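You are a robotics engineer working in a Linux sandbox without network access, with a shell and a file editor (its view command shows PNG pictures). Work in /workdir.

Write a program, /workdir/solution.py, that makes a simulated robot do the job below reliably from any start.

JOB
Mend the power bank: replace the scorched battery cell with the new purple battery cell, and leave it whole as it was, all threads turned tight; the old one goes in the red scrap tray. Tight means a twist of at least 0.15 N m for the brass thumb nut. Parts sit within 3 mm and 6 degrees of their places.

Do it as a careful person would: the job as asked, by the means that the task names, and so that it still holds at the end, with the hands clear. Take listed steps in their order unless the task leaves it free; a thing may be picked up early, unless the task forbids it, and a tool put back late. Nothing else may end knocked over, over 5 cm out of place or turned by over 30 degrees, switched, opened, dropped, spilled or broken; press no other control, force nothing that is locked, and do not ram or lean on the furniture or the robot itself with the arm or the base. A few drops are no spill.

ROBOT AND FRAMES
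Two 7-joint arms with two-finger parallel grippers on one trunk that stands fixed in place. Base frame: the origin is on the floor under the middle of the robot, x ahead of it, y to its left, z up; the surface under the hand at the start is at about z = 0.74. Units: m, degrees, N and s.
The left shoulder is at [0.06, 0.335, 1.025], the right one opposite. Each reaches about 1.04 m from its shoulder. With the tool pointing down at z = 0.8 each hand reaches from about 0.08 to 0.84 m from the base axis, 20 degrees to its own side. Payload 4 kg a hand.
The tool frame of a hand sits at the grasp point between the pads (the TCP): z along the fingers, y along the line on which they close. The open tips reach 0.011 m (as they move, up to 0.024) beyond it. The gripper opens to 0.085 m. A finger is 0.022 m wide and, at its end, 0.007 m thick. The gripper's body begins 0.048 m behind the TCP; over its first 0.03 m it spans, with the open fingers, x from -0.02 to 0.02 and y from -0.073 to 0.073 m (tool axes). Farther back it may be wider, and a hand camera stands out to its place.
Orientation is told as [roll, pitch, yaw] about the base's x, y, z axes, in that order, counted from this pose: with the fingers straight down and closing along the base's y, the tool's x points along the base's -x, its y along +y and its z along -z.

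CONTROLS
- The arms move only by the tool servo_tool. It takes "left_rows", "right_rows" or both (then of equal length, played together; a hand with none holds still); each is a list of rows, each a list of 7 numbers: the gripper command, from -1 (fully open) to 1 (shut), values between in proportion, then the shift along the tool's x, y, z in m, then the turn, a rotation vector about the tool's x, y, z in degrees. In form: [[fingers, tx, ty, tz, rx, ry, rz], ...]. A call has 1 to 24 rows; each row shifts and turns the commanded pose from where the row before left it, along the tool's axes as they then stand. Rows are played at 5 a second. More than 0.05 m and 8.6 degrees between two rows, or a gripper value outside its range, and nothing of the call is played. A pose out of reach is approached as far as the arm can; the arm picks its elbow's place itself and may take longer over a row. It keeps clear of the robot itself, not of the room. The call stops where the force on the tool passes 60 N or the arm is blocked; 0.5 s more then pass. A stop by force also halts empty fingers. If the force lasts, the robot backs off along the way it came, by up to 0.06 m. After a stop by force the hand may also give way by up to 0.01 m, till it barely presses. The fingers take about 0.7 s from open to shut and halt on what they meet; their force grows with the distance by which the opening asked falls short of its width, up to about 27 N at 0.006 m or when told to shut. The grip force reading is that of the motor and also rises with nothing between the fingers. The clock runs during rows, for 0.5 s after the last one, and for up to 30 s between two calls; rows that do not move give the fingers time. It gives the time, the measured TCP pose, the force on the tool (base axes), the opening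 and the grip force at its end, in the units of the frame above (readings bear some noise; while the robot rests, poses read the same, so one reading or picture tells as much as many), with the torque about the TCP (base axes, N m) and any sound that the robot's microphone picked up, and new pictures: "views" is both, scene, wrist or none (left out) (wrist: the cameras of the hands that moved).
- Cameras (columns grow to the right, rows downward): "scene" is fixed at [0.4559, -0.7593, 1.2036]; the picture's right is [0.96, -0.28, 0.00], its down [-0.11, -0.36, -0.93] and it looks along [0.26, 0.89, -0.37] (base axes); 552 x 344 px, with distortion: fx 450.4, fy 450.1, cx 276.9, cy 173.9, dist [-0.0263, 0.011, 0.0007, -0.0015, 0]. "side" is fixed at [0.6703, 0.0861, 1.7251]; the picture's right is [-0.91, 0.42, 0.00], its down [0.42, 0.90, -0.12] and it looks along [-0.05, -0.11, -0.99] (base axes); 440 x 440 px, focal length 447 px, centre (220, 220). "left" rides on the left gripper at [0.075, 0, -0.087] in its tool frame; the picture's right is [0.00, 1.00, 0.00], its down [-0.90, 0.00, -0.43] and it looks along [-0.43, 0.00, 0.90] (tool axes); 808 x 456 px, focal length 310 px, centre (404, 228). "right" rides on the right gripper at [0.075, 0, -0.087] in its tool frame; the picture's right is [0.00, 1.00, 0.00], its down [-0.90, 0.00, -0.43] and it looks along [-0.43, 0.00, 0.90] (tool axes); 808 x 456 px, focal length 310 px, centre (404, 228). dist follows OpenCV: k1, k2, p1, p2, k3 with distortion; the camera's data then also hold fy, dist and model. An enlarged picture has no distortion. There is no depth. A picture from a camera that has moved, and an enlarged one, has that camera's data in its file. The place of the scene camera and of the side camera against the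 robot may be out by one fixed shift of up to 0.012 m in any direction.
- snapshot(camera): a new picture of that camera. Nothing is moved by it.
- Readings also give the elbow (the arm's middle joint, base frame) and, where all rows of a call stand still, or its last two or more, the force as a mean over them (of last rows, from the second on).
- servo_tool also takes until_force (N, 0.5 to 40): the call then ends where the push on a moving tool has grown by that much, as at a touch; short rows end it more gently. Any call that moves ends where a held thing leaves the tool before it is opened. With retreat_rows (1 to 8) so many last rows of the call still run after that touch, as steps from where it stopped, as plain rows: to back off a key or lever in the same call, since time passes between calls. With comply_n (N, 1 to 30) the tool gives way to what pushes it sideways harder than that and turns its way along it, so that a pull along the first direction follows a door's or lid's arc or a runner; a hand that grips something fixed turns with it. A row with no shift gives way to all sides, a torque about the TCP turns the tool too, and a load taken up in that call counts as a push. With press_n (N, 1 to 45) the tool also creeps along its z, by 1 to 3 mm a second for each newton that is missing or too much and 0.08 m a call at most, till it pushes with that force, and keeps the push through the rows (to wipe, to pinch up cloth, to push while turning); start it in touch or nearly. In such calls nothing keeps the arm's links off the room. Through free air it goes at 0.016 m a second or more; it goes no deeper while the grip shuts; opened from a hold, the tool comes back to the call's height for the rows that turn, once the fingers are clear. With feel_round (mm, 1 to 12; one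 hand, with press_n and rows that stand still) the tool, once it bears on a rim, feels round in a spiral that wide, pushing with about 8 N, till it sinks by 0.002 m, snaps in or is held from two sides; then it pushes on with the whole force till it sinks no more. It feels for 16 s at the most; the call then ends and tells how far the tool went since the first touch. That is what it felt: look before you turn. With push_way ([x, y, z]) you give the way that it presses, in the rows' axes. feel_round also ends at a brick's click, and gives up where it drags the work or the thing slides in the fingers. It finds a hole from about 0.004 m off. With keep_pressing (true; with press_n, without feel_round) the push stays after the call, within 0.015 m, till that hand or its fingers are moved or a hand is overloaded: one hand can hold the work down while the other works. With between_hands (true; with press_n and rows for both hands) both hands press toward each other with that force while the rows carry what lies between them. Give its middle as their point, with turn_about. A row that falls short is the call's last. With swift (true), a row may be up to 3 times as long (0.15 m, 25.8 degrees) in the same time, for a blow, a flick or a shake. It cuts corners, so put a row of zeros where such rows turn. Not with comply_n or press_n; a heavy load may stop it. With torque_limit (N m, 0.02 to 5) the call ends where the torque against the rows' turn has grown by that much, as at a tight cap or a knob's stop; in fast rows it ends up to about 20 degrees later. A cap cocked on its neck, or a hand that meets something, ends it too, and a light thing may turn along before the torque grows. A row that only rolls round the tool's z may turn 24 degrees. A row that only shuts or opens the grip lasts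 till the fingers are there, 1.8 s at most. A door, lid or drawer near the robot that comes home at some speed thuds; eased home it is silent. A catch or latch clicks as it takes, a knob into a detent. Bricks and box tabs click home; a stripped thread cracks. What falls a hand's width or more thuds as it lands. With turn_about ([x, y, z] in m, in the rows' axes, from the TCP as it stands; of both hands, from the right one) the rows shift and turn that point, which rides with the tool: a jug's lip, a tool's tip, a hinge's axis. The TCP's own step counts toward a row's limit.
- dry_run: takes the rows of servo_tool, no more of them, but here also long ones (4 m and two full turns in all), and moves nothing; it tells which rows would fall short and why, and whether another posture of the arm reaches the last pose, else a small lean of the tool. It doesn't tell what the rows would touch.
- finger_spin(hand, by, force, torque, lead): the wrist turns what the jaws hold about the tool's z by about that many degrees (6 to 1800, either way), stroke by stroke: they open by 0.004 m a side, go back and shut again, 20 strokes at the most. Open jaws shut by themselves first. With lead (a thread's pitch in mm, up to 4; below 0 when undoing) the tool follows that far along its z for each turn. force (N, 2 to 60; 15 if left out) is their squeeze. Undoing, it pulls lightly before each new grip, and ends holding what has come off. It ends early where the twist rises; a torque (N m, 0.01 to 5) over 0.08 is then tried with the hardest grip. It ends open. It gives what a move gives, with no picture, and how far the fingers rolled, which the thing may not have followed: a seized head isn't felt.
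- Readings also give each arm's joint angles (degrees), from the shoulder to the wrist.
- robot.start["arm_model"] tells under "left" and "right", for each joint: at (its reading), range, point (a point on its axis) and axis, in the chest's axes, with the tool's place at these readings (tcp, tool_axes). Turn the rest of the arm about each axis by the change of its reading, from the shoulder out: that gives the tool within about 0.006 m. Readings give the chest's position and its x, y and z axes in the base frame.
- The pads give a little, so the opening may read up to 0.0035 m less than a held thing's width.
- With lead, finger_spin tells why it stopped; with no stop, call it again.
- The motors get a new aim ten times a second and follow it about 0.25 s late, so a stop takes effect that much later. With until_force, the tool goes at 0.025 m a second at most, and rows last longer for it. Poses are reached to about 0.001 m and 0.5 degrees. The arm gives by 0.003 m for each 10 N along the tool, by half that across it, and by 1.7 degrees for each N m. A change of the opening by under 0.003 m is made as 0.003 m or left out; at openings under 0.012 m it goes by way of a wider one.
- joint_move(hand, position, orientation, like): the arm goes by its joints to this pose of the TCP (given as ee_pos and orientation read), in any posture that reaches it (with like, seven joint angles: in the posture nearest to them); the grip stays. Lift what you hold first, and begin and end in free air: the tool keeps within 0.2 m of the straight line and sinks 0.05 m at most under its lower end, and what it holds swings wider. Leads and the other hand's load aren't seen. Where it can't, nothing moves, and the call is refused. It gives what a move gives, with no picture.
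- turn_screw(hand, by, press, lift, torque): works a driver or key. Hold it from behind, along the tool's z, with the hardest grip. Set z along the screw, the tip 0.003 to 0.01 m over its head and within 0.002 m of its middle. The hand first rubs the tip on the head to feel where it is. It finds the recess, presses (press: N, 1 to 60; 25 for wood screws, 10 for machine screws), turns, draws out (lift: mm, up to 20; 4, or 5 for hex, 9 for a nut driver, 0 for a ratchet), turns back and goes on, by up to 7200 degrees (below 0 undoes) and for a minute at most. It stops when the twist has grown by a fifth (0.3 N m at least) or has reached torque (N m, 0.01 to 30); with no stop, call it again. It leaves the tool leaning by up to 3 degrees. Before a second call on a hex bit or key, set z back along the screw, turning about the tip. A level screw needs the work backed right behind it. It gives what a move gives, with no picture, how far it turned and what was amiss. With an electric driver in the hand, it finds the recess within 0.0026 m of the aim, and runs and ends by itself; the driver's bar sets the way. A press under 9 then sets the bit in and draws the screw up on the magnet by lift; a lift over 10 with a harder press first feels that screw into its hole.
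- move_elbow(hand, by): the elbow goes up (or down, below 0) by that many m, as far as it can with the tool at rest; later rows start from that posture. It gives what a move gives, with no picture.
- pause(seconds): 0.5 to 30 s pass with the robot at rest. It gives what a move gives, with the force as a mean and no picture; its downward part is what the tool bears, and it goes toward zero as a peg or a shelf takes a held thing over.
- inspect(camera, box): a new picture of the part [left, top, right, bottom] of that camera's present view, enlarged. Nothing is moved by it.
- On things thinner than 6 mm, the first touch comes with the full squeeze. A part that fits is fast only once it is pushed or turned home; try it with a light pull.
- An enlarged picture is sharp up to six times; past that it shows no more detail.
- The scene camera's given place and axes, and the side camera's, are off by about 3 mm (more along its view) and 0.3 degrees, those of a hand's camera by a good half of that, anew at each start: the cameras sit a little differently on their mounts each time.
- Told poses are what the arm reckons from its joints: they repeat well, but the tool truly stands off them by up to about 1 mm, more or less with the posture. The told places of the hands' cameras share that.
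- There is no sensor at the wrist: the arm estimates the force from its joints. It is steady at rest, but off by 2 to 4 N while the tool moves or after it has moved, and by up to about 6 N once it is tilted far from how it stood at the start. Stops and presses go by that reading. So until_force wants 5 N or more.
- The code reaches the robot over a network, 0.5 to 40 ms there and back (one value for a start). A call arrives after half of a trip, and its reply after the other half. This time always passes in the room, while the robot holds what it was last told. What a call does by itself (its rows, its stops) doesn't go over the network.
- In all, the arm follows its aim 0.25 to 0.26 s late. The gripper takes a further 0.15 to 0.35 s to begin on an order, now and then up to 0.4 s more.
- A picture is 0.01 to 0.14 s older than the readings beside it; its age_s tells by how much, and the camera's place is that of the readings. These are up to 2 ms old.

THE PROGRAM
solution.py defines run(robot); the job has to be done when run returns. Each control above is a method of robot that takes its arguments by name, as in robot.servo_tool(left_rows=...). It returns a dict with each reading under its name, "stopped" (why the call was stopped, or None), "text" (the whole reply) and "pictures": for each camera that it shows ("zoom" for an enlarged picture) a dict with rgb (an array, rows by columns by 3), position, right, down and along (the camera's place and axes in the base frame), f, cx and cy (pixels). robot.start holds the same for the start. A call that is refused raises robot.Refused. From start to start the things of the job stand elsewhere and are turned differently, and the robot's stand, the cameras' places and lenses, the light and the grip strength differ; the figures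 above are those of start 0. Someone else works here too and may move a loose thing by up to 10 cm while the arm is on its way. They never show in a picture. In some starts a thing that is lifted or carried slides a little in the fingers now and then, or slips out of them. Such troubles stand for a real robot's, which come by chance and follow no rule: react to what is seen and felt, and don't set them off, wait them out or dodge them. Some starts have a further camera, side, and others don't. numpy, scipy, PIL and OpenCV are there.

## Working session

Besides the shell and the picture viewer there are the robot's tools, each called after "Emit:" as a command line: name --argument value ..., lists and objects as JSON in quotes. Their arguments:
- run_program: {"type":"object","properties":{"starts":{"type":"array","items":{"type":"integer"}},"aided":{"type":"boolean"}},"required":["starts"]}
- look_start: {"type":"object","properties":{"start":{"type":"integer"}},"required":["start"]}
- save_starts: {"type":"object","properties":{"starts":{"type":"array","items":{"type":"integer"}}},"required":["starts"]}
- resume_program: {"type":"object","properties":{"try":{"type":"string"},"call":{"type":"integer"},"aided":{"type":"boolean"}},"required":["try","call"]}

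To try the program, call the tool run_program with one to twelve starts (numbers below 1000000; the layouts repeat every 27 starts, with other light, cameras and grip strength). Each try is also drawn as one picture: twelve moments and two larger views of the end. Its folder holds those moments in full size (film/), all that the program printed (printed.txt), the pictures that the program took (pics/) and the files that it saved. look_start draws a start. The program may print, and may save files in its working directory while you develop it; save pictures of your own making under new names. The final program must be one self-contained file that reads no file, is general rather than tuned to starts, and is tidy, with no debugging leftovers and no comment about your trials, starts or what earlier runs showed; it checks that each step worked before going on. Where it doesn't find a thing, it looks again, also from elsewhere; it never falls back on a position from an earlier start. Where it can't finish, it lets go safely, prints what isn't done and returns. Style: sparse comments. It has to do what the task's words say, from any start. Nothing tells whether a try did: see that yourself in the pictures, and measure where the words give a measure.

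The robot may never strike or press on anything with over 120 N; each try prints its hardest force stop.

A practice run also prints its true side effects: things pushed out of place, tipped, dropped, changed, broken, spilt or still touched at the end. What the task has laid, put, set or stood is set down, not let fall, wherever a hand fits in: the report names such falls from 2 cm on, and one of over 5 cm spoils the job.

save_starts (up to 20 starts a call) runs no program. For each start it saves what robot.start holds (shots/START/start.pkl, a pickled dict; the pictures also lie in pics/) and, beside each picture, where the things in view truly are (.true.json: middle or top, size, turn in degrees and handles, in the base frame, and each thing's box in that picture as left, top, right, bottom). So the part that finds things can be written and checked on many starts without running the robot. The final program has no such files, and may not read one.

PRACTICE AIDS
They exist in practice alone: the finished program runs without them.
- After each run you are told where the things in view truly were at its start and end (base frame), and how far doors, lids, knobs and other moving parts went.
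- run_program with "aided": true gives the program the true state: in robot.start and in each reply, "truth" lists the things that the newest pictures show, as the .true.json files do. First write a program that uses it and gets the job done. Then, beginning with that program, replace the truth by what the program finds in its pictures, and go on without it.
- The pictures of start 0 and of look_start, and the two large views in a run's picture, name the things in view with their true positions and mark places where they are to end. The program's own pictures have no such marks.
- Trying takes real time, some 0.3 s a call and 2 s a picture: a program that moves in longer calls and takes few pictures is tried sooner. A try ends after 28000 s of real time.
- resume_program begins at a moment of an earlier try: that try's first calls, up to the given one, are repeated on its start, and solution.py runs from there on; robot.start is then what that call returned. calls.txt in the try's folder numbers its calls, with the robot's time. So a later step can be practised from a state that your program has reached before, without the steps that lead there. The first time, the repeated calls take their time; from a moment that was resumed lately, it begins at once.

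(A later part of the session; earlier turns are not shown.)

View /tmp/m.png

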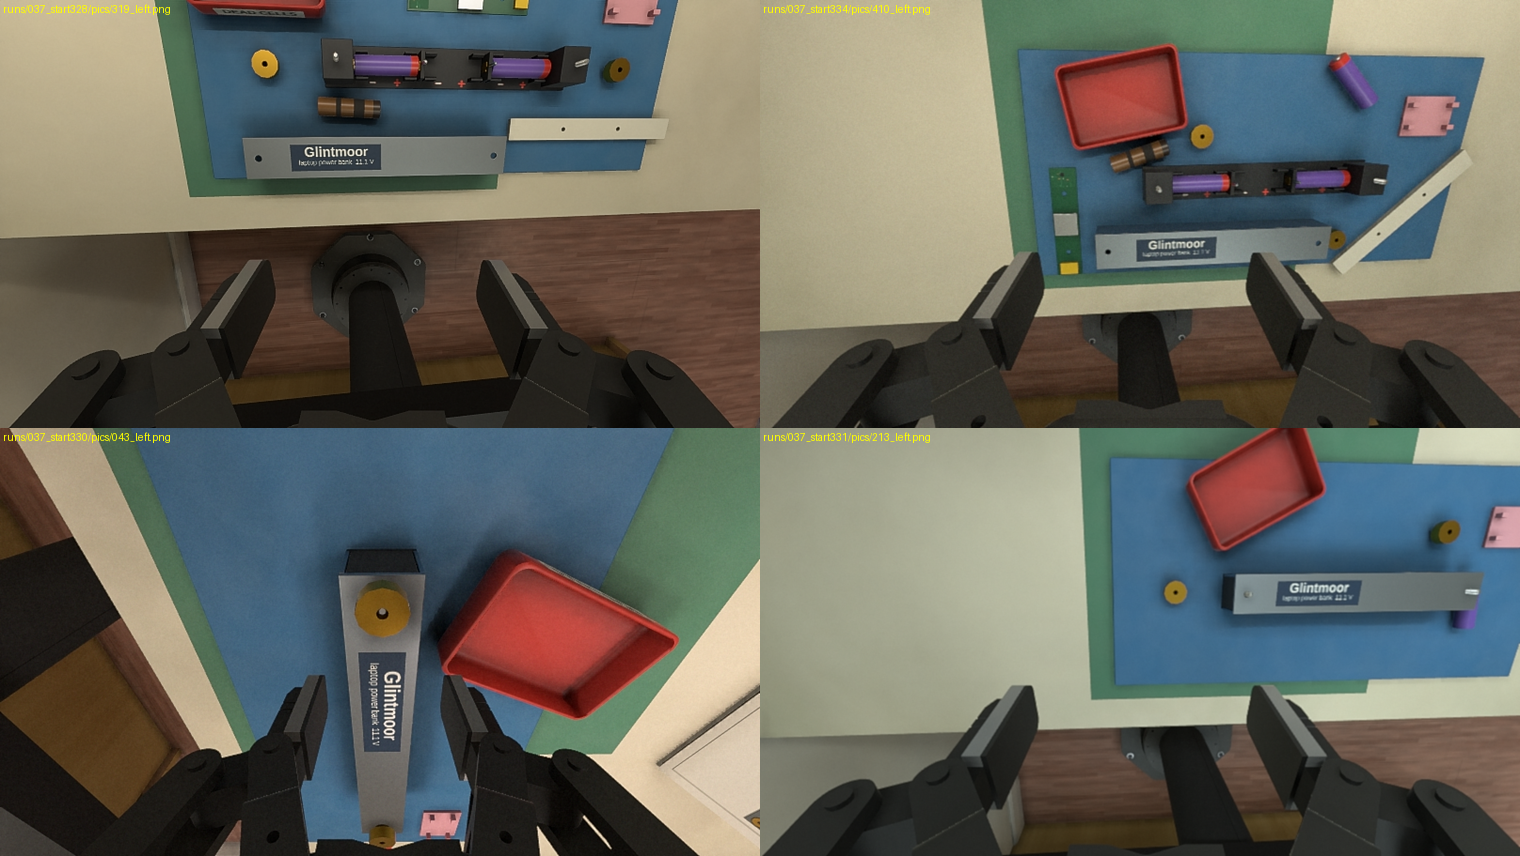

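```bash
cd /workdir && sed -n 1,244p src/d_view.py; sed -n 95,150p src/b_shape.py
```

```text
# ---------------------------------------------------------------- pictures and edge fitting

FINEST = 4.5  # pixels
COLOURS = {  # ranges of hue, saturation and value
    "blue": ((190, 228), (0.28, 1), (0.1, 1)),
    "purple": ((238, 300), (0.18, 1), (0.12, 1)),
    "red": ((-20, 14), (0.45, 1), (0.2, 1)),
    "pink": ((-40, 14), (0.12, 0.45), (0.35, 1)),
    "brown": ((14, 42), (0.3, 1), (0.1, 0.8)),
    "yellow": ((25, 75), (0.3, 1), (0.2, 1)),
    "brass": ((25, 85), (0.35, 1), (0.1, 1)),
    "green": ((100, 180), (0.12, 1), (0.1, 1)),
    "light": ((-40, 320), (0, 0.33), (0.22, 1)),
    "dark": ((-40, 320), (0, 1), (0, 0.5)),
}


class View:
    """A picture with its camera's pose, and the things known to stand in the way."""

    def __init__(self, picture, camera, blockers=()):
        self.rgb, self.camera, self.blockers = picture["rgb"], camera, list(blockers)
        self.f, self.centre = picture["f"], np.array([picture["cx"], picture["cy"]]) - 0.5
        self.size = np.array(self.rgb.shape[1::-1])
        tone = cv2.GaussianBlur(16 * np.sqrt(self.rgb.astype(np.float32) + 6), (0, 0), 0.8)
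        self.gx = cv2.Sobel(tone, -1, 1, 0, scale=1 / 8)
        self.gy = cv2.Sobel(tone, -1, 0, 1, scale=1 / 8)
        self.grain = max(0.25, float(np.median(np.linalg.norm(self.gx[::4, ::4], axis=2))))
        self.hsv = cv2.cvtColor(cv2.GaussianBlur(self.rgb.astype(np.float32) / 255, (0, 0), 1), cv2.COLOR_RGB2HSV)
        self.hsv[..., 0] -= 360 * (self.hsv[..., 0] > 320)
        self._maps = {}

    def behind(self, things):
        view = copy.copy(self)
        view.blockers = self.blockers + things
        return view

    def project(self, points):
        q = apply(inv(self.camera), points)
        return q[..., :2] / np.maximum(q[..., 2:], 1e-3) * self.f + self.centre

    def pixels(self, points):
        """Rows and columns in a map with a blank border."""
        uv = np.clip(self.project(points) + 1.5, 0, self.size + 1).astype(np.int32)
        return uv[..., 1], uv[..., 0]

    def scale(self, point):
        """Pixels to the mm at a point."""
        return self.f * MM / max(apply(inv(self.camera), point)[2], 0.03)

    def clear(self, points, others=()):
        uv = self.project(points)
        seen = ((uv > 4) & (uv < self.size - 5)).all(1)
        for shape, T in [*self.blockers, *others]:
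            seen &= ~shape.hides(apply(inv(T), points), apply(inv(T), self.camera[:3, 3]), 1.2 * MM)
        return seen

    def edges(self, shape, T, others=(), anywhere=False):
        """The shape's edge points in sight (own frame), their normals in the picture, and which run along y."""
        eye = apply(inv(T), self.camera[:3, 3])
        points, tangents = shape.edges(eye, FINEST / self.f)
        seen = ~shape.hides(points, eye, -0.25 * MM) & (anywhere or self.clear(apply(T, points), others))
        points, tangents = points[seen], tangents[seen]
        t = self.project(apply(T, points + tangents * 1e-4)) - self.project(apply(T, points))
        t /= np.linalg.norm(t, axis=1, keepdims=True) + 1e-12
        return points, np.c_[-t[:, 1], t[:, 0]], np.abs(tangents[:, 1]) > 0.72

    def mask(self, colour):
        if colour not in self._maps:
            low, high = np.array(COLOURS[colour]).T
            mask = ((self.hsv >= low) & (self.hsv <= high)).all(2)
            if colour in ("yellow", "brass"):
                mask |= self.hsv[..., 2] > np.clip(0.93 * self.hsv[..., 2].max(), 0.7, 0.9)  # glare on the brass
            self._maps[colour] = np.pad(mask, 1)
        return self._maps[colour]

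    def share(self, colour, points):
        return float(self.mask(colour)[self.pixels(points)].mean())

    def colour_match(self, shape, T, others=()):
        """The share of the shape's patches in sight that have their colours; None if none is in sight."""
        shares = []
        for colour, points in shape.patches:
            points = apply(T, points)
            seen = self.clear(points, others)
            if seen.sum() >= 0.4 * len(seen):
                shares.append(min(1, self.share(colour, points[seen]) * (1.6 if colour == "brown" else 1)))
        return float(np.mean(shares)) if shares else None

    def edge_maps(self, blur):
        """How clearly an edge runs near each pixel, for eight directions."""
        if blur not in self._maps:
            xx, xy, yy = ((a * b).sum(2) for a, b in ((self.gx, self.gx), (self.gx, self.gy), (self.gy, self.gy)))
            maps = []
            for a in np.arange(8) * np.pi / 8:
                across = np.maximum((xx - yy) * np.cos(2 * a) + 2 * xy * np.sin(2 * a), 0)
                m = across ** 2 / ((xx + yy + 1e-6) * (xx + yy + (4 * self.grain) ** 2))
                m = cv2.dilate(m.astype(np.float32), np.ones((blur, blur), np.uint8))
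                maps.append(np.pad(cv2.GaussianBlur(m, (0, 0), 0.4 * blur), 1))
            self._maps[blur] = np.array(maps)
        return self._maps[blur]

    def nearest_edges(self, uv, normals, reach):
        """Offsets along the normals to the best edge within reach, and whether there is one."""
        steps = np.linspace(-reach, reach, 2 * int(2 * reach) + 3)
        along = np.c_[normals[:, 1], -normals[:, 0]]
        across = sideways = 0
        for k in (-1.5, 0, 1.5):
            at = ((uv + k * along)[:, None] + steps[:, None] * normals[:, None]).astype(np.float32)
            gx, gy = (cv2.remap(g, at[..., 0], at[..., 1], cv2.INTER_CUBIC, borderMode=cv2.BORDER_REPLICATE)
                      for g in (self.gx, self.gy))
            across = across + (gx * normals[:, :1, None] + gy * normals[:, 1:, None]) / 3
            sideways = sideways + (gx * along[:, :1, None] + gy * along[:, 1:, None]) / 3
        m, sideways = np.linalg.norm(across, axis=2), np.linalg.norm(sideways, axis=2)
        mid = m[:, 1:-1]
        peak = (mid > m[:, :-2]) & (mid >= m[:, 2:]) & (mid > 2.5 * self.grain) & (mid > 2 * sideways[:, 1:-1])
        merit = peak * np.sqrt(mid) * np.exp(-0.8 * (steps[1:-1] / reach) ** 2)
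        i, best = np.arange(len(uv)), merit.argmax(1) + 1
        a, b, c = m[i, best - 1], m[i, best], m[i, best + 1]
        fraction = np.clip(0.5 * (a - c) / np.minimum(a - 2 * b + c, -1e-6), -0.5, 0.5)
        return steps[best] + fraction * (steps[1] - steps[0]), merit.max(1) > 0


def directions(normals):
    return np.round(np.arctan2(normals[:, 1], normals[:, 0]) / np.pi * 8).astype(int) % 8


def search(shape, T, view, play, swing, step, others=(), taken=(), lie=np.eye(4)):
    """The pose that matches edges and colours best, on a grid of shifts across T's z and turns about it."""
    maps = view.edge_maps(2 * int(0.5 * step * view.scale(T[:3, 3]) + 0.3) + 1)
    ticks = step * MM * np.arange(-(play // step), play // step + 1)
    grid = np.array(list(itertools.product(ticks, ticks, [0])))
    moves = (grid @ T[:3, :3].T)[:, None]
    bias = -0.04 * np.linalg.norm(grid, axis=1) / (play * MM)
    for point in taken:
        apart = np.linalg.norm(view.project(T[:3, 3] + moves[:, 0]) - view.project(point), axis=1)
        bias -= apart < 15 * view.scale(point)
    stride = np.degrees(1.3 * step * MM / np.linalg.norm(shape.marks[:, 0], axis=1).max())
    wide, best = play > 30, (-np.inf, T)
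    patches = [(colour, points[wide | view.clear(apply(T, points), others)]) for colour, points in shape.patches]
    for angle in np.linspace(-swing, swing, 2 * int(np.ceil(swing / stride)) + 1):
        turned = T @ turn(Z, angle) @ lie
        points, normals, lengthwise = view.edges(shape, turned, others, wide)
        direction = directions(normals)
        score = bias - 0.02 * abs(angle) / max(swing, 1)
        for group in map(np.flatnonzero, (lengthwise, ~lengthwise)):
            if len(group) > 3:
                group = group[::1 + len(group) // (36 if wide else 120)]
                rows, columns = view.pixels(apply(turned, points[group]) + moves)
                score = score + maps[direction[group], rows, columns].mean(1) / 2
        for colour, points in patches:
            if len(points):
                matched = view.mask(colour)[view.pixels(apply(turned, points) + moves)]
                score = score + matched.mean(1) * 0.6 / len(patches)
        if score.max() > best[0]:
            best = score.max(), T @ pose(grid[score.argmax()]) @ turn(Z, angle) @ lie
    return best[1]


def refine(shape, T, views, slack, others=()):
    """Fit the pose to the nearest edges. Returns it with the share of edge points that were met."""
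    anchor = T
    for reach in (1.6, 1.1, 0.7, 0.5, 0.5):
        matches, groups, hits = [], [], []
        for view in views:
            points, normals, lengthwise = view.edges(shape, T, others)
            if len(points):
                scale = view.scale(apply(T, points).mean(0))
                uv = view.project(apply(T, points))
                offset, found = view.nearest_edges(uv, normals, max(1.5, reach * scale))
                target = (uv * normals).sum(1) + offset
                matches.append((view, points[found], normals[found], target[found], max(0.45, 0.2 * reach * scale)))
                groups += list(lengthwise)
                hits += list(found)
        if sum(hits) < 10:
            return T, 0.0

        def misfit(P):
            return np.concatenate([((v.project(apply(P, p)) * n).sum(1) - t) / s for v, p, n, t, s in matches])

        for _ in range(4):
            r = misfit(T)
            J = np.array([(misfit(T @ twist(1e-6 * e)) - r) / 1e-6 for e in np.eye(6)]).T
            w = 0.25 / (1 + (r / 1.5) ** 2) ** 2
            away = untwist(inv(anchor) @ T)
            T = T @ twist(-np.linalg.solve((J.T * w) @ J + np.diag(slack ** -2.0), (J.T * w) @ r + away / slack ** 2))
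    groups, hits = np.array(groups), np.array(hits)
    hits[hits] = np.abs(misfit(T)) < 2.5
    return T, min(hits[group].sum() / max(group.sum(), 8) for group in (groups, ~groups))


def fit(shape, T, views, play, swing, slack, others=(), taken=()):
    """Find a shape within play (mm) and swing (degrees) of a pose. Returns its pose and a score from 0 to 1."""
    guess, step = T, np.clip(play / 10, 0.7, 4)
    while True:
        T = search(shape, T, views[0], play, swing, step, others, taken)
        if step < 1.1:
            break
        play, step = 1.6 * step, max(0.7, step / 2.5)
        swing = min(swing, np.degrees(1.3 * play * MM / np.linalg.norm(shape.marks[:, 0], axis=1).max()))
    results = []
    for start in (T,) if len(taken) or distance(T, guess) > 12 else (T, guess):
        T, met = refine(shape, start, views, slack, others)
        colours = views[0].colour_match(shape, T, others)
        results.append((T, met if colours is None else min(met, 1.5 * colours ** 2)))
    return results[-1] if results[-1][1] > results[0][1] + 0.05 else results[0]


def agreement(shape, poses, view, step):
    """How well each of many poses, all close to the first, matches a view's edges and colours (0 to 1)."""
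    def pixels(points):
        return view.pixels(points @ poses[:, :3, :3].transpose(0, 2, 1) + poses[:, None, :3, 3])

    maps = view.edge_maps(2 * int(0.5 * step * view.scale(poses[0, :3, 3]) + 0.3) + 1)
    points, normals, lengthwise = view.edges(shape, poses[0], anywhere=True)
    seen, score = view.clear(apply(poses[0], points)), np.zeros(len(poses))
    for group in map(np.flatnonzero, (lengthwise, ~lengthwise)):
        group = group[::1 + len(group) // 50]
        matched = maps[(directions(normals[group]), *pixels(points[group]))]
        score += np.where(seen[group], matched, 0.3).sum(1) * 0.36 / max(len(group), 1)
    for colour, points in shape.patches:
        seen = view.clear(apply(poses[0], points))
        score += np.where(seen, view.mask(colour)[pixels(points)], 0.6).mean(1) * 0.28 / len(shape.patches)
    return score


def climb(shape, T, views):
    """Better a rough pose in all six freedoms by random steps, the longest along the first view's line of sight."""
    random, middle = np.random.default_rng(0), pose(shape.middle())
    x, y, z = np.maximum(np.ptp(shape.bounds(), axis=0) / 2, 10 * MM)
    levers = np.array([max(y, z) / 2, max(x, z) / 1.2, max(x, y)])
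    for step in (5, 5, 4, 4, 3, 3, 2, 2, 1.5, 1.5, 1, 1, 0.7):
        steps = random.normal(0, step * MM, (1200, 7)) * random.uniform(0, 1, (1200, 7))
        steps[0] = 0
        sight = unit(apply(inv(T @ middle), views[0].camera[:3, 3]))
        moves = np.tile(np.eye(4), (len(steps), 1, 1))
        moves[:, :3, 3] = steps[:, :3] + 4 * steps[:, 6:] * sight
        moves[:, :3, :3] = Rotation.from_rotvec(steps[:, 3:6] / levers).as_matrix()
        poses = T @ middle @ moves @ inv(middle)
        scores = np.mean([agreement(shape, poses, view, step) for view in views], 0)
        T = poses[scores.argmax()]
    return T, scores.max()
    def corners(self):
        return np.array(list(itertools.product(*zip(*self.bounds()))))

    def edges(self, eye, finest):
        """Points and tangents of the edges that face an eye, but for details under an angle."""
        ray = eye - self.marks[:, 0]
        shown = np.einsum("nfk,nk->nf", self.marks[:, 2:4], ray).max(1) >= 0
        shown &= self.marks[:, 4, 0] > finest * np.linalg.norm(ray, axis=1)
        points, tangents = [self.marks[shown, 0]], [self.marks[shown, 1]]
        for axis, radius in self.rods:
            t = (axis[-1] - axis[0]) / np.linalg.norm(axis[-1] - axis[0])
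            out = eye - axis[0]
            out -= (out @ t) * t
            c = min(radius / np.linalg.norm(out), 1)
            out /= np.linalg.norm(out)
            for side in (-1, 1):
                points.append(axis + radius * (c * out + side * np.sqrt(1 - c * c) * np.cross(t, out)))
                tangents.append(np.tile(t, (len(axis), 1)))
        return np.vstack(points), np.vstack(tangents)

    def hides(self, points, eye, margin):
        ray = (eye - points)[:, None]
        ray = np.where(np.abs(ray) < 1e-9, 1e-9, ray)
        t0 = (self.solids[:, 0] - margin - points[:, None]) / ray
        t1 = (self.solids[:, 1] + margin - points[:, None]) / ray
        enter, leave = np.minimum(t0, t1).max(2), np.maximum(t0, t1).min(2)
        return ((enter < leave) & (leave > 0) & (enter < 1)).any(1)

    @functools.lru_cache(200)
    def skin(self, spacing=9 * MM):
        """Points along the edges of the solids."""
        points = []
        for low, high in self.solids:
            for k in range(3):
                ticks = [(a, b) for a, b in zip(low, high)]
                ticks[k] = np.linspace(low[k], high[k], 2 + int((high[k] - low[k]) / spacing))
                points += itertools.product(*ticks)
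        return np.unique(np.array(points), axis=0)

    def gap_to(self, points):
        """Signed distance of points (own frame) from the solids."""
        gaps = np.full(points.shape[:-1], 1.0)
        for low, high in self.solids:
            d = np.maximum(low - points, points - high)
            gaps = np.minimum(gaps, np.linalg.norm(np.maximum(d, 0), axis=-1) + np.minimum(d.max(-1), 0))
        return gaps


def block(xs, ys, zs):
    shape = Shape()
    shape.solid(xs, ys, zs)
    return shape


def both(half):
    return -half, half
```

```bash
cd /workdir && sed -n '/DROP scorched/,/>> load_cell/p' runs/037_start329/log.txt | grep -E 'fit#[0-9]+ (tray|scorched)|!! (set_down|scrap)|LOCATED|-> lower|>> find' | cut -c1-195
```

```text
[ 430 1126.9] !! scrap_cell harness dropped the scorched cell (tilt)
[ 434 1131.9] fit#110 tray pic [73] play 9 score 0.98 [734.97 197.01 752.21  -1.45  -0.44  -0.36] moved [-0.26  0.29  1.37 -0.09 -0.05 -0.36] ERR [-2.1 -2.7  6.7] yaw -0.4 tilt 0 0.1s
[ 444 1154.2] fit#118 scorched cell pic [78] play 20 score 0.50 [685.65 179.81 755.18  -2.27   0.02 177.52] moved [ 0.7  -0.12 -1.11 -0.01  0.    0.41] ERR [-1.3  0.8  1.2] yaw -0.5 tilt 105 0.2s
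[ 445 1154.2] fit#119 scorched cell pic [79] play 9 score 0.88 [685.72 179.7  755.34  -0.95   0.02 177.59] moved [-0.07  0.1   0.16  1.33 -0.    0.07] ERR [-1.3  0.7  1.3] yaw -0.4 tilt 105 0.2s
[ 445 1154.2] LOCATED scorched cell True  [ 48.62 169.52   9.3    0.     0.   177.66] tilt 0 true 105 err 1
[ 448 1163.7] fit#120 scorched cell pic [80] play 9 score 0.83 [686.81 179.09 755.    -0.19   0.   177.65] moved [-1.11  0.57  0.7  -0.19  0.    0.07] ERR [-0.2  0.1  1. ] yaw -0.3 tilt 105 0.2s
[ 454 1176.8] fit#121 tray pic [81] play 9 score 0.00 [734.08 198.81 752.16  -1.45  -0.44  -0.36] moved [-0.9  1.8  0.   0.   0.   0. ] ERR [-54.    6.1 -49.3] yaw 30.6 tilt 2 0.1s
[ 454 1176.8] !! scrap_cell the tray is not where it was
[ 456 1182.7]    -> lower 0.41
[ 459 1185.9] fit#122 scorched cell pic [82] play 9 score 0.83 [646.2  218.77 754.97  -0.12  -0.   134.85] moved [ 2.34  0.27  0.67 -0.12 -0.   -0.08] ERR [-0.8 -0.2  1. ] yaw -0.2 tilt 105 0.2s
[ 463 1190.9] fit#124 tray pic [83] play 9 score 0.15 [739.05 198.98 751.73  -1.5   -0.44  -0.51] moved [ 4.06  2.01 -0.47 -0.05  0.   -0.15] ERR [42.   0.3  6.2] yaw 44.5 tilt 0 0.1s
[ 463 1190.9] fit#131 scorched cell pic [83] play 9 score 0.31 [645.9  219.67 754.43  -0.1   -0.   134.56] moved [ 0.85 -0.42  0.13 -0.1  -0.   -0.28] ERR [-1.1  0.7  0.4] yaw -0.4 tilt 105 0.1s
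[ 463 1190.9] fit#133 tray pic [83] play 9 score 0.15 [739.05 198.98 751.73  -1.5   -0.44  -0.51] moved [ 4.06  2.01 -0.47 -0.05  0.   -0.15] ERR [42.   0.3  6.2] yaw 44.5 tilt 0 0.1s
[ 463 1190.9] >> find tray
[ 465 1194.4] fit#134 tray pic [84] play 270 score 1.00 [695.03 201.46 741.83  -0.06  -0.07 -45.19] moved [-39.96   4.19  -3.17  -0.06  -0.07 -44.82] ERR [-2.   2.5 -3.7] yaw -0.2 tilt 0 4.0s
[ 465 1194.4] fit#135 tray pic [84] play 20 score 1.00 [695.   201.43 741.62  -0.13  -0.13 -45.19] moved [-0.   -0.04 -0.21 -0.08 -0.06  0.  ] ERR [-2.   2.5 -3.9] yaw -0.2 tilt 0 0.1s
[ 466 1194.4] fit#136 tray pic [85] play 9 score 0.53 [695.57 201.29 743.53  -0.19  -0.08 -45.21] moved [ 0.51  0.3   1.91 -0.06  0.05 -0.02] ERR [-1.4  2.3 -2. ] yaw -0.2 tilt 0 0.2s
[ 466 1194.4] fit#137 scorched cell pic [83] play 9 score 0.56 [645.89 221.47 751.86   1.04  -0.01 135.21] moved [ 2.13 -1.68 -2.44  1.04 -0.01  0.36] ERR [-1.1  2.5 -2.1] yaw 0.2 tilt 105 0.1s
[ 469 1208.1] fit#138 scorched cell pic [86] play 9 score 0.86 [646.84 218.95 755.24  -0.2    0.   134.85] moved [-2.45  1.12  0.94 -0.2   0.   -0.36] ERR [-0.2 -0.   1.2] yaw -0.2 tilt 105 0.2s
[ 477 1223.1] fit#139 tray pic [87] play 9 score 0.00 [694.89 190.47 745.     0.     0.   -46.01] moved [ 7.2 -8.1  0.   0.   0.  -0.8] ERR [-35.1  30.5 -47.5] yaw 29.0 tilt 1 0.1s
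[ 477 1223.1] !! scrap_cell the tray is not where it was
[ 479 1228.2]    -> lower 3.81
[ 482 1231.0] fit#140 scorched cell pic [88] play 9 score 0.00 [621.45 258.71 757.25  -1.37  -0.    89.81] moved [ 8.01 -2.07  2.95 -1.37 -0.   -0.11] ERR [  1.5 -96.3   8.2] yaw -0.2 tilt 160 0.
[ 482 1231.0] !! set_down the scorched cell does not lie where it was put
[ 486 1236.5] fit#142 tray pic [89] play 9 score 0.11 [699.35 207.7  744.95  -0.01  -0.   -46.78] moved [-1.89  7.2  -0.05 -0.01 -0.   -1.57] ERR [ 62.4  -3.3 -18.5] yaw 54.2 tilt 29 0.1s
[ 510 1296.6] LOCATED scorched cell False  [-18.19 240.32   9.3    0.     0.    90.02] tilt 0 true 68 err 300
[ 510 1296.6] >> find scorched cell
[ 512 1305.6] fit#150 scorched cell pic [102] play 270 score 0.00 [369.16  95.94 754.3    0.     0.   117.08] moved [-155.09  250.01    0.      0.      0.     27.15] ERR [-250.8 -455.1    5.3] ya
[ 512 1305.6] fit#151 scorched cell pic [102] play 270 score 0.00 [368.71 101.69 758.25   0.     0.   109.18] moved [-149.34  250.46    0.      0.      0.     19.25] ERR [-251.3 -449.3    9.2] ya
[ 512 1305.6] fit#152 scorched cell pic [102] play 270 score 0.42 [384.77 108.22 767.69   0.    -0.   118.81] moved [-142.78  234.42   -0.06    0.     -0.     28.88] ERR [-235.2 -442.8   18.7] ya
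[ 512 1305.6] fit#153 scorched cell pic [102] play 270 score 0.41 [391.42 111.3  777.21  -0.     0.   120.22] moved [-139.7   227.76   -0.04   -0.      0.     30.3 ] ERR [-228.6 -439.7   28.2] ya
[ 514 1319.8] fit#154 scorched cell pic [103] play 270 score 0.21 [476.5  119.07 754.19   0.     0.     0.  ] moved [109.28 187.67  -0.11   0.     0.   -89.92] ERR [-143.5 -431.9    5.2] yaw -90.
[ 516 1325.7] fit#155 scorched cell pic [104] play 20 score 0.05 [470.42 138.46 754.9   -0.     0.    -0.19] moved [-6.08 19.39  0.71 -0.   -0.   -0.2 ] ERR [-149.6 -412.5    5.9] yaw 89.8 tilt 6
[ 517 1325.7] fit#156 scorched cell pic [105] play 9 score 0.12 [470.59 138.25 757.53  -1.36  -0.01   0.08] moved [ 0.18 -0.22  2.63 -1.35 -0.01  0.27] ERR [-149.4 -412.8    8.5] yaw -89.9 tilt 6
[ 517 1325.7] fit#157 scorched cell pic [103] play 270 score 0.21 [478.82 118.42 757.82  -0.    -0.    -0.17] moved [108.63 185.35  -0.43  -0.    -0.   -90.1 ] ERR [-141.2 -432.6    8.8] yaw 89.8
[ 517 1325.7] fit#158 scorched cell pic [104] play 20 score 0.05 [470.64 138.18 758.16  -0.01  -0.    -0.18] moved [-8.24 19.73  0.35 -0.   -0.   -0.01] ERR [-149.4 -412.8    9.2] yaw 89.8 tilt 6
[ 518 1325.7] fit#159 scorched cell pic [106] play 9 score 0.12 [470.52 138.88 757.26   0.43   0.    -0.06] moved [-0.11  0.7  -0.91  0.44  0.    0.12] ERR [-149.5 -412.1    8.3] yaw 89.9 tilt 68
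[ 518 1325.7] fit#160 scorched cell pic [103] play 270 score 0.19 [484.42 116.78 766.6    0.    -0.    -0.4 ] moved [107.   179.75  -1.15   0.    -0.   -90.33] ERR [-135.6 -434.2   17.6] yaw 89.6
[ 518 1325.7] fit#161 scorched cell pic [104] play 20 score 0.07 [471.16 137.41 766.15   0.    -0.     0.02] moved [-13.4   20.53  -0.46  -0.     0.     0.42] ERR [-148.8 -413.6   17.1] yaw -90.0
[ 519 1325.7] fit#162 scorched cell pic [107] play 9 score 0.14 [470.88 138.37 763.49  -0.08  -0.    -0.02] moved [-0.29  0.96 -2.66 -0.08 -0.   -0.04] ERR [-149.1 -412.6   14.5] yaw 90.0 tilt 68
[ 519 1325.7] fit#163 scorched cell pic [103] play 270 score 0.19 [490.61 114.9  776.88  -0.    -0.    -0.29] moved [105.12 173.56  -0.37  -0.    -0.   -90.21] ERR [-129.4 -436.1   27.9] yaw 89.7
[ 519 1325.7] fit#164 scorched cell pic [104] play 20 score 0.05 [471.75 136.71 776.13   0.    -0.     0.26] moved [-18.97  21.71  -0.74   0.    -0.     0.54] ERR [-148.2 -414.3   27.1] yaw -89.7
[ 520 1325.7] fit#165 scorched cell pic [108] play 9 score 0.09 [471.62 136.84 776.92  -1.16   0.01   0.06] moved [-0.13  0.13  0.78 -1.16  0.01 -0.19] ERR [-148.4 -414.2   27.9] yaw -89.9 tilt 6
[ 524 1344.6] fit#166 scorched cell pic [109] play 270 score 0.11 [713.6  -96.68 754.14  -0.    -0.    66.13] moved [ 23.83  80.29  -0.16  -0.    -0.   -23.79]  3.0s
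[ 526 1349.0] fit#167 scorched cell pic [110] play 20 score 0.19 [714.25 -96.57 754.02  -0.     0.    68.7 ] moved [ 0.36 -0.54 -0.12 -0.    0.    2.56]  0.1s
[ 527 1349.0] fit#168 scorched cell pic [111] play 9 score 0.00 [708.8  -91.9  753.11   4.16  -0.02  68.85] moved [ 2.37  6.77 -0.91  4.17 -0.02  0.15]  0.2s
[ 527 1349.0] fit#169 scorched cell pic [109] play 270 score 0.00 [637.28 -53.71 759.43   0.01   0.   179.82] moved [ 66.71 156.67   1.18   0.01   0.    89.9 ]  3.1s
[ 527 1349.0] fit#170 scorched cell pic [109] play 270 score 0.00 [641.72 -56.62 767.62   0.01   0.   179.81] moved [ 63.8  152.23  -0.13   0.01   0.    89.88]  3.0s
[ 527 1349.0] fit#171 scorched cell pic [109] play 270 score 0.00 [ 529.65 -284.27  777.25    0.      0.     64.21] moved [-164.    264.      0.      0.      0.    -25.71]  2.9s
[ 529 1360.2] fit#172 scorched cell pic [112] play 270 score 0.32 [ 476.47   22.14  754.56   -0.     -0.   -179.94] moved [242.34 187.57   0.26  -0.    -0.    90.13]  2.9s
[ 529 1360.2] fit#173 scorched cell pic [112] play 270 score 0.36 [ 478.58   19.05  758.17   -0.      0.   -179.96] moved [239.25 185.46  -0.08  -0.     0.    90.11]  2.8s
[ 529 1360.2] fit#174 scorched cell pic [112] play 270 score 0.29 [ 484.36    8.61  768.09   -0.      0.   -179.99] moved [228.83 179.67   0.34  -0.     0.    90.08]  2.8s
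[ 529 1360.2] fit#175 scorched cell pic [112] play 270 score 0.47 [ 489.66    1.95  777.19   -0.      0.   -179.99] moved [222.17 174.36  -0.06  -0.     0.    90.08]  2.8s
[ 532 1376.6] fit#176 scorched cell pic [113] play 270 score 0.36 [476.24 272.21 754.21   0.     0.    -0.35] moved [ 32.41 188.13  -0.09   0.     0.   -90.27] ERR [-143.8 -278.8    5.2] yaw 89.7
[ 534 1382.2] fit#177 scorched cell pic [114] play 20 score 0.07 [469.84 269.84 754.51   0.     0.    -0.02] moved [-6.38 -2.41  0.31 -0.    0.    0.33] ERR [-150.2 -281.2    5.5] yaw 90.0 tilt 6
[ 535 1382.2] fit#178 scorched cell pic [115] play 9 score 0.12 [469.84 269.29 754.36   1.07   0.    -0.06] moved [-0.   -0.54 -0.15  1.07  0.   -0.04] ERR [-150.2 -281.7    5.4] yaw 89.9 tilt 68
[ 535 1382.2] fit#179 scorched cell pic [113] play 270 score 0.36 [478.59 272.29 758.24   0.     0.    -0.42] moved [ 32.5  185.78  -0.01   0.     0.   -90.34] ERR [-141.4 -278.7    9.2] yaw 89.6
[ 535 1382.2] fit#180 scorched cell pic [114] play 20 score 0.07 [469.99 269.89 758.24   0.     0.    -0.01] moved [-8.58 -2.46 -0.   -0.    0.    0.41] ERR [-150.  -281.1    9.2] yaw 90.0 tilt 6
[ 536 1382.2] fit#181 scorched cell pic [116] play 9 score 0.23 [470.03 269.06 758.19  -0.06  -0.     0.  ] moved [ 0.04 -0.83 -0.04 -0.06 -0.    0.01] ERR [-150.  -281.9    9.2] yaw -90.0 tilt 6
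[ 536 1382.2] fit#182 scorched cell pic [113] play 270 score 0.33 [484.   272.45 767.4    0.     0.    -0.51] moved [ 32.67 180.37  -0.35   0.     0.   -90.43] ERR [-136.  -278.5   18.4] yaw 89.5
[ 536 1382.2] fit#183 scorched cell pic [114] play 20 score 0.12 [470.28 288.16 766.96   0.     0.     0.18] moved [-13.86  15.59  -0.44   0.    -0.     0.69] ERR [-149.7 -262.8   18. ] yaw -89.8
[ 537 1382.2] fit#184 scorched cell pic [117] play 9 score 0.18 [470.29 289.25 766.49   2.5    0.    -0.07] moved [ 0.02  1.09 -0.47  2.5   0.   -0.26] ERR [-149.7 -261.7   17.5] yaw 89.9 tilt 68
[ 537 1382.2] fit#185 scorched cell pic [113] play 270 score 0.31 [489.65 272.61 777.07   0.     0.    -0.38] moved [ 32.83 174.72  -0.18   0.     0.   -90.31] ERR [-130.3 -278.4   28.1] yaw 89.6
[ 537 1382.2] fit#186 scorched cell pic [114] play 20 score 0.12 [470.57 288.55 776.95   0.01   0.     0.12] moved [-19.19  15.82  -0.11   0.    -0.     0.51] ERR [-149.4 -262.4   28. ] yaw -89.9
[ 538 1382.2] fit#187 scorched cell pic [118] play 9 score 0.14 [470.68 288.39 778.48  -1.38  -0.     0.09] moved [ 0.11 -0.17  1.53 -1.38 -0.   -0.04] ERR [-149.3 -262.6   29.5] yaw -89.9 tilt 6
[ 540 1394.7] fit#188 scorched cell pic [119] play 270 score 0.15 [ 718.45 -108.42  753.91   -0.02    0.    171.14] moved [-247.9    75.43   -0.39   -0.02    0.     81.21] ERR [  98.4 -659.4    4
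[ 543 1404.2] fit#189 scorched cell pic [120] play 20 score 0.00 [ 713.98 -108.53  753.91   -0.02    0.    176.14] moved [ 4.4  0.8 -0.   0.   0.   5. ] ERR [  94.  -659.5    4.9] yaw 86.1 tilt 6
[ 544 1404.2] fit#190 scorched cell pic [121] play 9 score 0.00 [ 713.98 -109.75  753.2    -0.91   -0.    175.48] moved [-0.08  1.22 -0.71 -0.89 -0.01 -0.65] ERR [  94.  -660.8    4.2] yaw 85.5 t
[ 544 1404.2] fit#191 scorched cell pic [119] play 270 score 0.12 [ 719.38 -105.49  757.65   -0.03    0.    170.57] moved [-244.97   74.5    -0.6    -0.03    0.     80.64] ERR [  99.4 -656.5    8
[ 544 1404.2] fit#192 scorched cell pic [120] play 20 score 0.12 [ 714.47 -107.65  757.71   -0.03    0.    171.62] moved [ 4.49  2.94  0.06  0.   -0.    1.05] ERR [  94.5 -658.6    8.7] yaw 81.6 
[ 545 1404.2] fit#193 scorched cell pic [122] play 9 score 0.15 [ 715.89 -110.4   756.64   -0.68    0.01 -177.98] moved [-1.8   2.52 -1.07 -0.65  0.01 10.39] ERR [  95.9 -661.4    7.6] yaw -88.0 
[ 545 1404.2] fit#194 scorched cell pic [119] play 270 score 0.00 [641.26  83.7  767.27  -0.01  -0.     0.03] moved [-55.89 152.87  -0.48  -0.01  -0.   -89.89] ERR [  21.3 -467.3   18.3] yaw -90.
[ 545 1404.2] fit#195 scorched cell pic [119] play 270 score 0.00 [650.12  85.06 777.84  -0.02   0.     6.38] moved [-54.52 144.01   0.59  -0.02   0.   -83.55] ERR [  30.1 -465.9   28.8] yaw -83.
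[ 548 1419.6] fit#196 scorched cell pic [123] play 270 score 0.25 [473.58 210.9  754.15   0.    -0.   179.86] moved [201.1   80.71  -0.15   0.    -0.    89.94]  3.1s
[ 550 1424.7] fit#197 scorched cell pic [124] play 20 score 0.07 [ 470.11  221.86  754.44   -0.     -0.   -179.94] moved [  3.49 -10.95   0.29  -0.     0.     0.2 ] ERR [-149.9 -329.1    5.4] yaw
[ 551 1424.7] fit#198 scorched cell pic [125] play 9 score 0.12 [ 470.24  222.67  754.92    0.65   -0.01 -179.96] moved [-0.13 -0.81  0.48  0.65 -0.01 -0.02] ERR [-149.8 -328.3    5.9] yaw -90.0 
[ 551 1424.7] fit#199 scorched cell pic [123] play 270 score 0.21 [474.79 205.03 758.21   0.    -0.   179.85] moved [195.23  79.49  -0.04   0.    -0.    89.93]  3.1s
[ 551 1424.7] fit#200 scorched cell pic [124] play 20 score 0.12 [ 470.24  203.3   758.06   -0.     -0.   -179.94] moved [ 4.55  1.75 -0.15 -0.    0.    0.21] ERR [-149.8 -347.7    9.1] yaw -89.9
[ 552 1424.7] fit#201 scorched cell pic [126] play 9 score 0.20 [470.38 205.52 758.18  -0.25   0.   180.  ] moved [-0.14 -2.23  0.12 -0.25  0.   -0.06] ERR [-149.6 -345.5    9.2] yaw 90.0 tilt 68
[ 552 1424.7] fit#202 scorched cell pic [123] play 270 score 0.25 [477.7  202.2  767.97  -0.01   0.   179.89] moved [192.41  76.58   0.22  -0.01   0.    89.96]  3.2s
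[ 552 1424.7] fit#203 scorched cell pic [124] play 20 score 0.16 [470.52 192.41 767.09  -0.01   0.   179.87] moved [ 7.15  9.81 -0.88 -0.    0.   -0.02] ERR [-149.5 -358.6   18.1] yaw 89.9 tilt 6
[ 553 1424.7] fit#204 scorched cell pic [127] play 9 score 0.23 [ 470.65  194.78  768.02    3.31   -0.02 -179.9 ] moved [-0.13 -2.37  0.93  3.32 -0.02  0.23] ERR [-149.3 -356.2   19. ] yaw -89.9 
[ 553 1424.7] fit#205 scorched cell pic [123] play 270 score 0.29 [480.38 197.2  777.02   0.01  -0.   179.91] moved [187.41  73.89  -0.23   0.01  -0.    89.99]  3.2s
[ 553 1424.7] fit#206 scorched cell pic [124] play 20 score 0.17 [470.79 195.39 777.6    0.01  -0.   179.89] moved [ 9.59  1.83  0.59  0.01 -0.   -0.02] ERR [-149.2 -355.6   28.6] yaw 89.9 tilt 6
[ 554 1424.7] fit#207 scorched cell pic [128] play 9 score 0.21 [470.91 195.34 776.88  -0.31  -0.   179.99] moved [-0.12  0.05 -0.73 -0.32 -0.    0.09] ERR [-149.1 -355.7   27.9] yaw 90.0 tilt 68
[ 557 1440.9] fit#208 scorched cell pic [129] play 270 score 0.19 [1059.4    91.4   754.32   -0.03   -0.   -167.42] moved [ 142.35 -145.27    0.02   -0.03   -0.    102.65] ERR [ 439.4 -459.6    5
[ 560 1451.8] fit#209 scorched cell pic [130] play 20 score 0.00 [1049.34   67.05  754.29   -0.04   -0.   -168.49] moved [15.12 21.57 -0.02 -0.    0.   -1.07]  0.1s
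[ 561 1451.8] fit#210 scorched cell pic [131] play 9 score 0.00 [1049.01   61.43  752.76    4.68    0.08 -172.4 ] moved [ 1.44  5.45 -1.52  4.71  0.08 -3.91]  0.2s
[ 561 1451.8] fit#211 scorched cell pic [129] play 270 score 0.10 [1056.73   90.05  758.06   -0.03    0.   -163.09] moved [ 141.   -142.59   -0.19   -0.03    0.    106.98] ERR [ 436.7 -460.9    9
[ 561 1451.8] fit#212 scorched cell pic [130] play 20 score 0.00 [1044.97   63.1   758.17   -0.03   -0.   -168.2 ] moved [19.09 22.37  0.12 -0.01 -0.   -5.12]  0.0s
[ 562 1451.8] fit#213 scorched cell pic [132] play 9 score 0.00 [1047.79   62.13  756.46    1.65    0.   -170.46] moved [-2.56  1.52 -1.71  1.68  0.   -2.25]  0.2s
[ 562 1451.8] fit#214 scorched cell pic [129] play 270 score 0.37 [1067.33   93.21  767.66   -0.02   -0.   -173.09] moved [ 144.18 -153.19   -0.09   -0.02   -0.     96.98] ERR [ 447.3 -457.8   18
[ 562 1451.8] fit#215 scorched cell pic [130] play 20 score 0.00 [1085.66  105.05  767.92    0.01   -0.   -176.02] moved [-19.63  -9.55   0.26   0.03   0.    -2.93]  0.0s
[ 563 1451.8] fit#216 scorched cell pic [133] play 9 score 0.00 [1087.39  103.97  767.82   -0.04   -0.01 -172.85] moved [-1.64  1.2  -0.1  -0.06 -0.01  3.18]  0.2s
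[ 563 1451.8] fit#217 scorched cell pic [129] play 270 score 0.35 [1059.64   87.49  777.25   -0.      0.   -173.5 ] moved [ 138.45 -145.51    0.     -0.      0.     96.57] ERR [ 439.6 -463.5   28
[ 563 1451.8] fit#218 scorched cell pic [130] play 20 score 0.00 [1039.72   66.01  777.47   -0.03    0.   -172.56] moved [22.23 19.09  0.22 -0.03  0.    0.94]  0.0s
[ 564 1451.8] fit#219 scorched cell pic [134] play 9 score 0.00 [1040.31   65.22  776.19    5.07   -0.01 -172.86] moved [-0.49  0.86 -1.28  5.1  -0.01 -0.3 ]  0.2s
[ 567 1470.9] fit#220 scorched cell pic [135] play 270 score 0.13 [716.61 -94.87 754.41  -0.    -0.    24.37] moved [225.64  77.29   0.11  -0.    -0.   -65.55]  3.0s
[ 569 1475.9] fit#221 scorched cell pic [136] play 20 score 0.18 [718.13 -95.06 754.39  -0.01   0.    27.65] moved [ 1.31 -0.8  -0.02 -0.    0.    3.28]  0.1s
[ 570 1475.9] fit#222 scorched cell pic [137] play 9 score 0.07 [718.28 -94.97 754.82   0.05  -0.    28.69] moved [ 0.18  0.01  0.42  0.06 -0.    1.04]  0.2s
[ 570 1475.9] fit#223 scorched cell pic [135] play 270 score 0.18 [719.41 -96.53 758.34   0.    -0.    10.99] moved [223.99  74.48   0.09   0.    -0.   -78.93]  2.6s
[ 570 1475.9] fit#224 scorched cell pic [136] play 20 score 0.19 [714.03 -95.38 758.37   0.    -0.    13.24] moved [-5.06  2.16  0.03  0.   -0.    2.24]  0.0s
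[ 571 1475.9] fit#225 scorched cell pic [138] play 9 score 0.09 [714.72 -93.68 759.74   1.98   0.01   6.68] moved [ 1.06  1.49  1.37  1.98  0.01 -6.55]  0.2s
[ 571 1475.9] fit#226 scorched cell pic [135] play 270 score 0.13 [ 719.85 -102.36  768.2    -0.01    0.     11.77] moved [218.16  74.04   0.45  -0.01   0.   -78.16]  2.8s
[ 571 1475.9] fit#227 scorched cell pic [136] play 20 score 0.10 [715.78 -95.11 768.32  -0.01   0.    12.46] moved [-2.51  7.93  0.12 -0.    0.    0.69]  0.1s
[ 572 1475.9] fit#228 scorched cell pic [139] play 9 score 0.13 [715.51 -95.08 768.47  -1.37  -0.01   6.33] moved [-0.25  0.08  0.15 -1.35 -0.01 -6.13]  0.2s
[ 572 1475.9] fit#229 scorched cell pic [135] play 270 score 0.25 [ 717.27 -113.24  777.96    0.02    0.     64.31] moved [207.27  76.61   0.71   0.02   0.   -25.61]  2.8s
[ 572 1475.9] fit#230 scorched cell pic [136] play 20 score 0.17 [713.7  -98.78 777.84   0.01   0.    65.28] moved [11.48  9.48 -0.12 -0.01  0.    0.96]  0.0s
[ 573 1475.9] fit#231 scorched cell pic [140] play 9 score 0.12 [714.88 -97.55 777.02  -1.02  -0.01  68.11] moved [ 1.62 -0.55 -0.83 -1.03 -0.01  2.83]  0.2s
[ 576 1490.8] fit#232 scorched cell pic [141] play 270 score 0.21 [638.34 548.81 754.05  -0.     0.    89.05] moved [209.23 156.38  -0.25  -0.     0.    -0.88] ERR [18.3 -2.2  5.1] yaw -0.9 tilt 
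[ 578 1495.7] fit#233 scorched cell pic [142] play 20 score 0.79 [618.81 551.28 750.56   0.01  -0.    89.82] moved [ 2.14 19.57 -3.49  0.02 -0.    0.77] ERR [-1.2  0.3  1.6] yaw -0.2 tilt 68 0.1s
[ 579 1495.7] fit#234 scorched cell pic [143] play 9 score 0.56 [619.03 551.2  750.35   0.02  -1.4   89.96] moved [-0.08 -0.22 -0.21  0.01 -1.4   0.14] ERR [-1.   0.2  1.4] yaw -0.0 tilt 68 0.2s
[ 587 1515.6] fit#235 scorched cell pic [147] play 20 score 0.86 [618.92 550.94 749.34  -0.18   0.    89.94] moved [-0.19  0.31 -2.09 -0.    0.    0.05] ERR [-1.1 -0.1  0.3] yaw -0.1 tilt 68 0.1s
[ 588 1515.6] fit#236 scorched cell pic [148] play 9 score 0.71 [618.7  551.55 750.1   -0.47   1.92  89.82] moved [ 0.61  0.22  0.76 -0.29  1.92 -0.12] ERR [-1.3  0.6  1.1] yaw -0.2 tilt 68 0.2s
[ 588 1515.6] LOCATED scorched cell True  [-19.35 541.17   4.3    0.     0.    89.93] tilt 0 true 68 err 1
[ 588 1515.6] fit#237 tray pic [89] play 9 score 0.11 [699.35 207.7  744.95  -0.01  -0.   -46.78] moved [-1.89  7.2  -0.05 -0.01 -0.   -1.57] ERR [ 62.4  -3.3 -18.5] yaw 54.2 tilt 29 0.1s
[ 588 1515.6] >> find tray
[ 590 1519.4] fit#238 tray pic [149] play 270 score 0.50 [ 633.19  212.36  745.23   -0.02    0.02 -102.4 ] moved [-51.8  -36.47   0.23  -0.02   0.02 -57.19] ERR [ -3.8   1.4 -18.3] yaw -1.4 tilt 
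[ 592 1524.5] fit#239 tray pic [150] play 20 score 0.52 [ 632.64  211.4   746.4    -0.01    0.02 -103.56] moved [ 1.05 -0.33  1.17  0.01  0.   -1.16] ERR [ -4.4   0.4 -17.1] yaw -2.6 tilt 29 0.1s
[ 593 1524.5] fit#240 tray pic [151] play 9 score 0.38 [ 634.39  210.18  748.5    -0.04    0.01 -101.53] moved [ 0.77  1.99  2.1  -0.03 -0.01  2.03] ERR [ -2.6  -0.8 -15. ] yaw -0.5 tilt 29 0.2s
[ 593 1524.5] >> find nut
[ 599 1538.4] fit#245 scorched cell pic [154] play 9 score 0.83 [619.57 551.3  749.59  -0.05  -0.44  89.91] moved [-0.25 -0.88  0.29 -0.05 -0.44  0.07] ERR [-0.4  0.3  0.6] yaw -0.1 tilt 68 0.2s
[ 609 1553.5] fit#246 tray pic [155] play 9 score 0.64 [ 638.41  214.96  747.81    0.      0.02 -101.72] moved [-5.48  2.98 -0.69  0.04  0.   -0.18] ERR [  1.4   4.  -15.7] yaw -0.7 tilt 29 0.1s
[ 611 1557.6]    -> lower 17.61
[ 611 1557.6] !! set_down something is in the way of the scorched cell
[ 611 1557.6] !! scrap_cell something is in the way of the scorched cell
[ 614 1562.2]    -> lower 25.71
[ 614 1562.2] !! set_down something is in the way of the scorched cell
[ 617 1567.2]    -> lower 0.31
[ 620 1569.7] fit#247 scorched cell pic [156] play 9 score 0.88 [750.22 248.6  754.92  -0.15   0.01  89.71] moved [-0.93  0.28  0.62 -0.15  0.01 -0.21] ERR [-0.8  0.6  0.9] yaw -0.3 tilt 74 0.2s
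[ 623 1573.8] fit#249 tray pic [157] play 9 score 0.32 [ 644.38  215.35  740.74   -0.03   -0.22 -103.75] moved [-1.6   5.77 -4.26 -0.03 -0.22 -2.03] ERR [-13.6   5.4  -4.8] yaw 0.3 tilt 0 0.1s
[ 623 1573.8] fit#256 scorched cell pic [157] play 9 score 0.52 [750.73 251.79 750.5    1.95  -0.02  91.05] moved [ 3.18 -0.49 -3.8   1.95 -0.02  1.33] ERR [-0.3  3.8 -3.5] yaw 1.0 tilt 74 0.1s
[ 623 1573.8] fit#258 tray pic [157] play 9 score 0.32 [ 644.38  215.35  740.74   -0.03   -0.22 -103.75] moved [-1.6   5.77 -4.26 -0.03 -0.22 -2.03] ERR [-13.6   5.4  -4.8] yaw 0.3 tilt 0 0.1s
[ 623 1573.8] >> find tray
[ 625 1577.1] fit#259 tray pic [158] play 270 score 1.00 [ 658.6   210.9   741.4     0.02    0.04 -103.77] moved [-0.13 20.6  -3.6   0.02  0.04 -2.05] ERR [ 0.6  0.9 -4.1] yaw 0.2 tilt 0 3.7s
[ 625 1577.1] fit#260 tray pic [158] play 20 score 1.00 [ 657.95  208.15  741.15    0.05    0.09 -103.71] moved [ 2.82  0.03 -0.24  0.03  0.05  0.06] ERR [-0.1 -1.9 -4.3] yaw 0.3 tilt 0 0.1s
[ 626 1577.1] fit#261 tray pic [159] play 9 score 1.00 [ 658.28  211.02  742.63    0.12    0.2  -103.71] moved [-2.87 -0.36  1.47  0.08  0.11 -0.01] ERR [ 0.2  1.  -2.9] yaw 0.3 tilt 0 0.1s
[ 629 1590.7] fit#262 scorched cell pic [160] play 9 score 0.67 [749.54 248.42 753.23   2.11   0.05  89.83] moved [-3.34  1.34  2.68  0.16  0.01 -1.22] ERR [-1.5  0.4 -0.8] yaw -0.2 tilt 74 0.2s
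[ 638 1602.2] fit#263 tray pic [161] play 9 score 0.94 [ 658.14  211.18  744.15   -0.08    0.01 -103.65] moved [-0.12 -0.17 -0.85 -0.08  0.01  0.07] ERR [ 0.2  1.2 -1.3] yaw 0.4 tilt 0 0.1s
[ 640 1607.4]    -> lower -0.12
[ 643 1609.9] fit#264 scorched cell pic [162] play 9 score 0.65 [659.05 210.02 758.29  -0.12   0.68  76.35] moved [-0.31  0.13 -0.01 -0.12  0.68 -0.  ] ERR [-0.9  0.   0.3] yaw 0.4 tilt 75 0.2s
```

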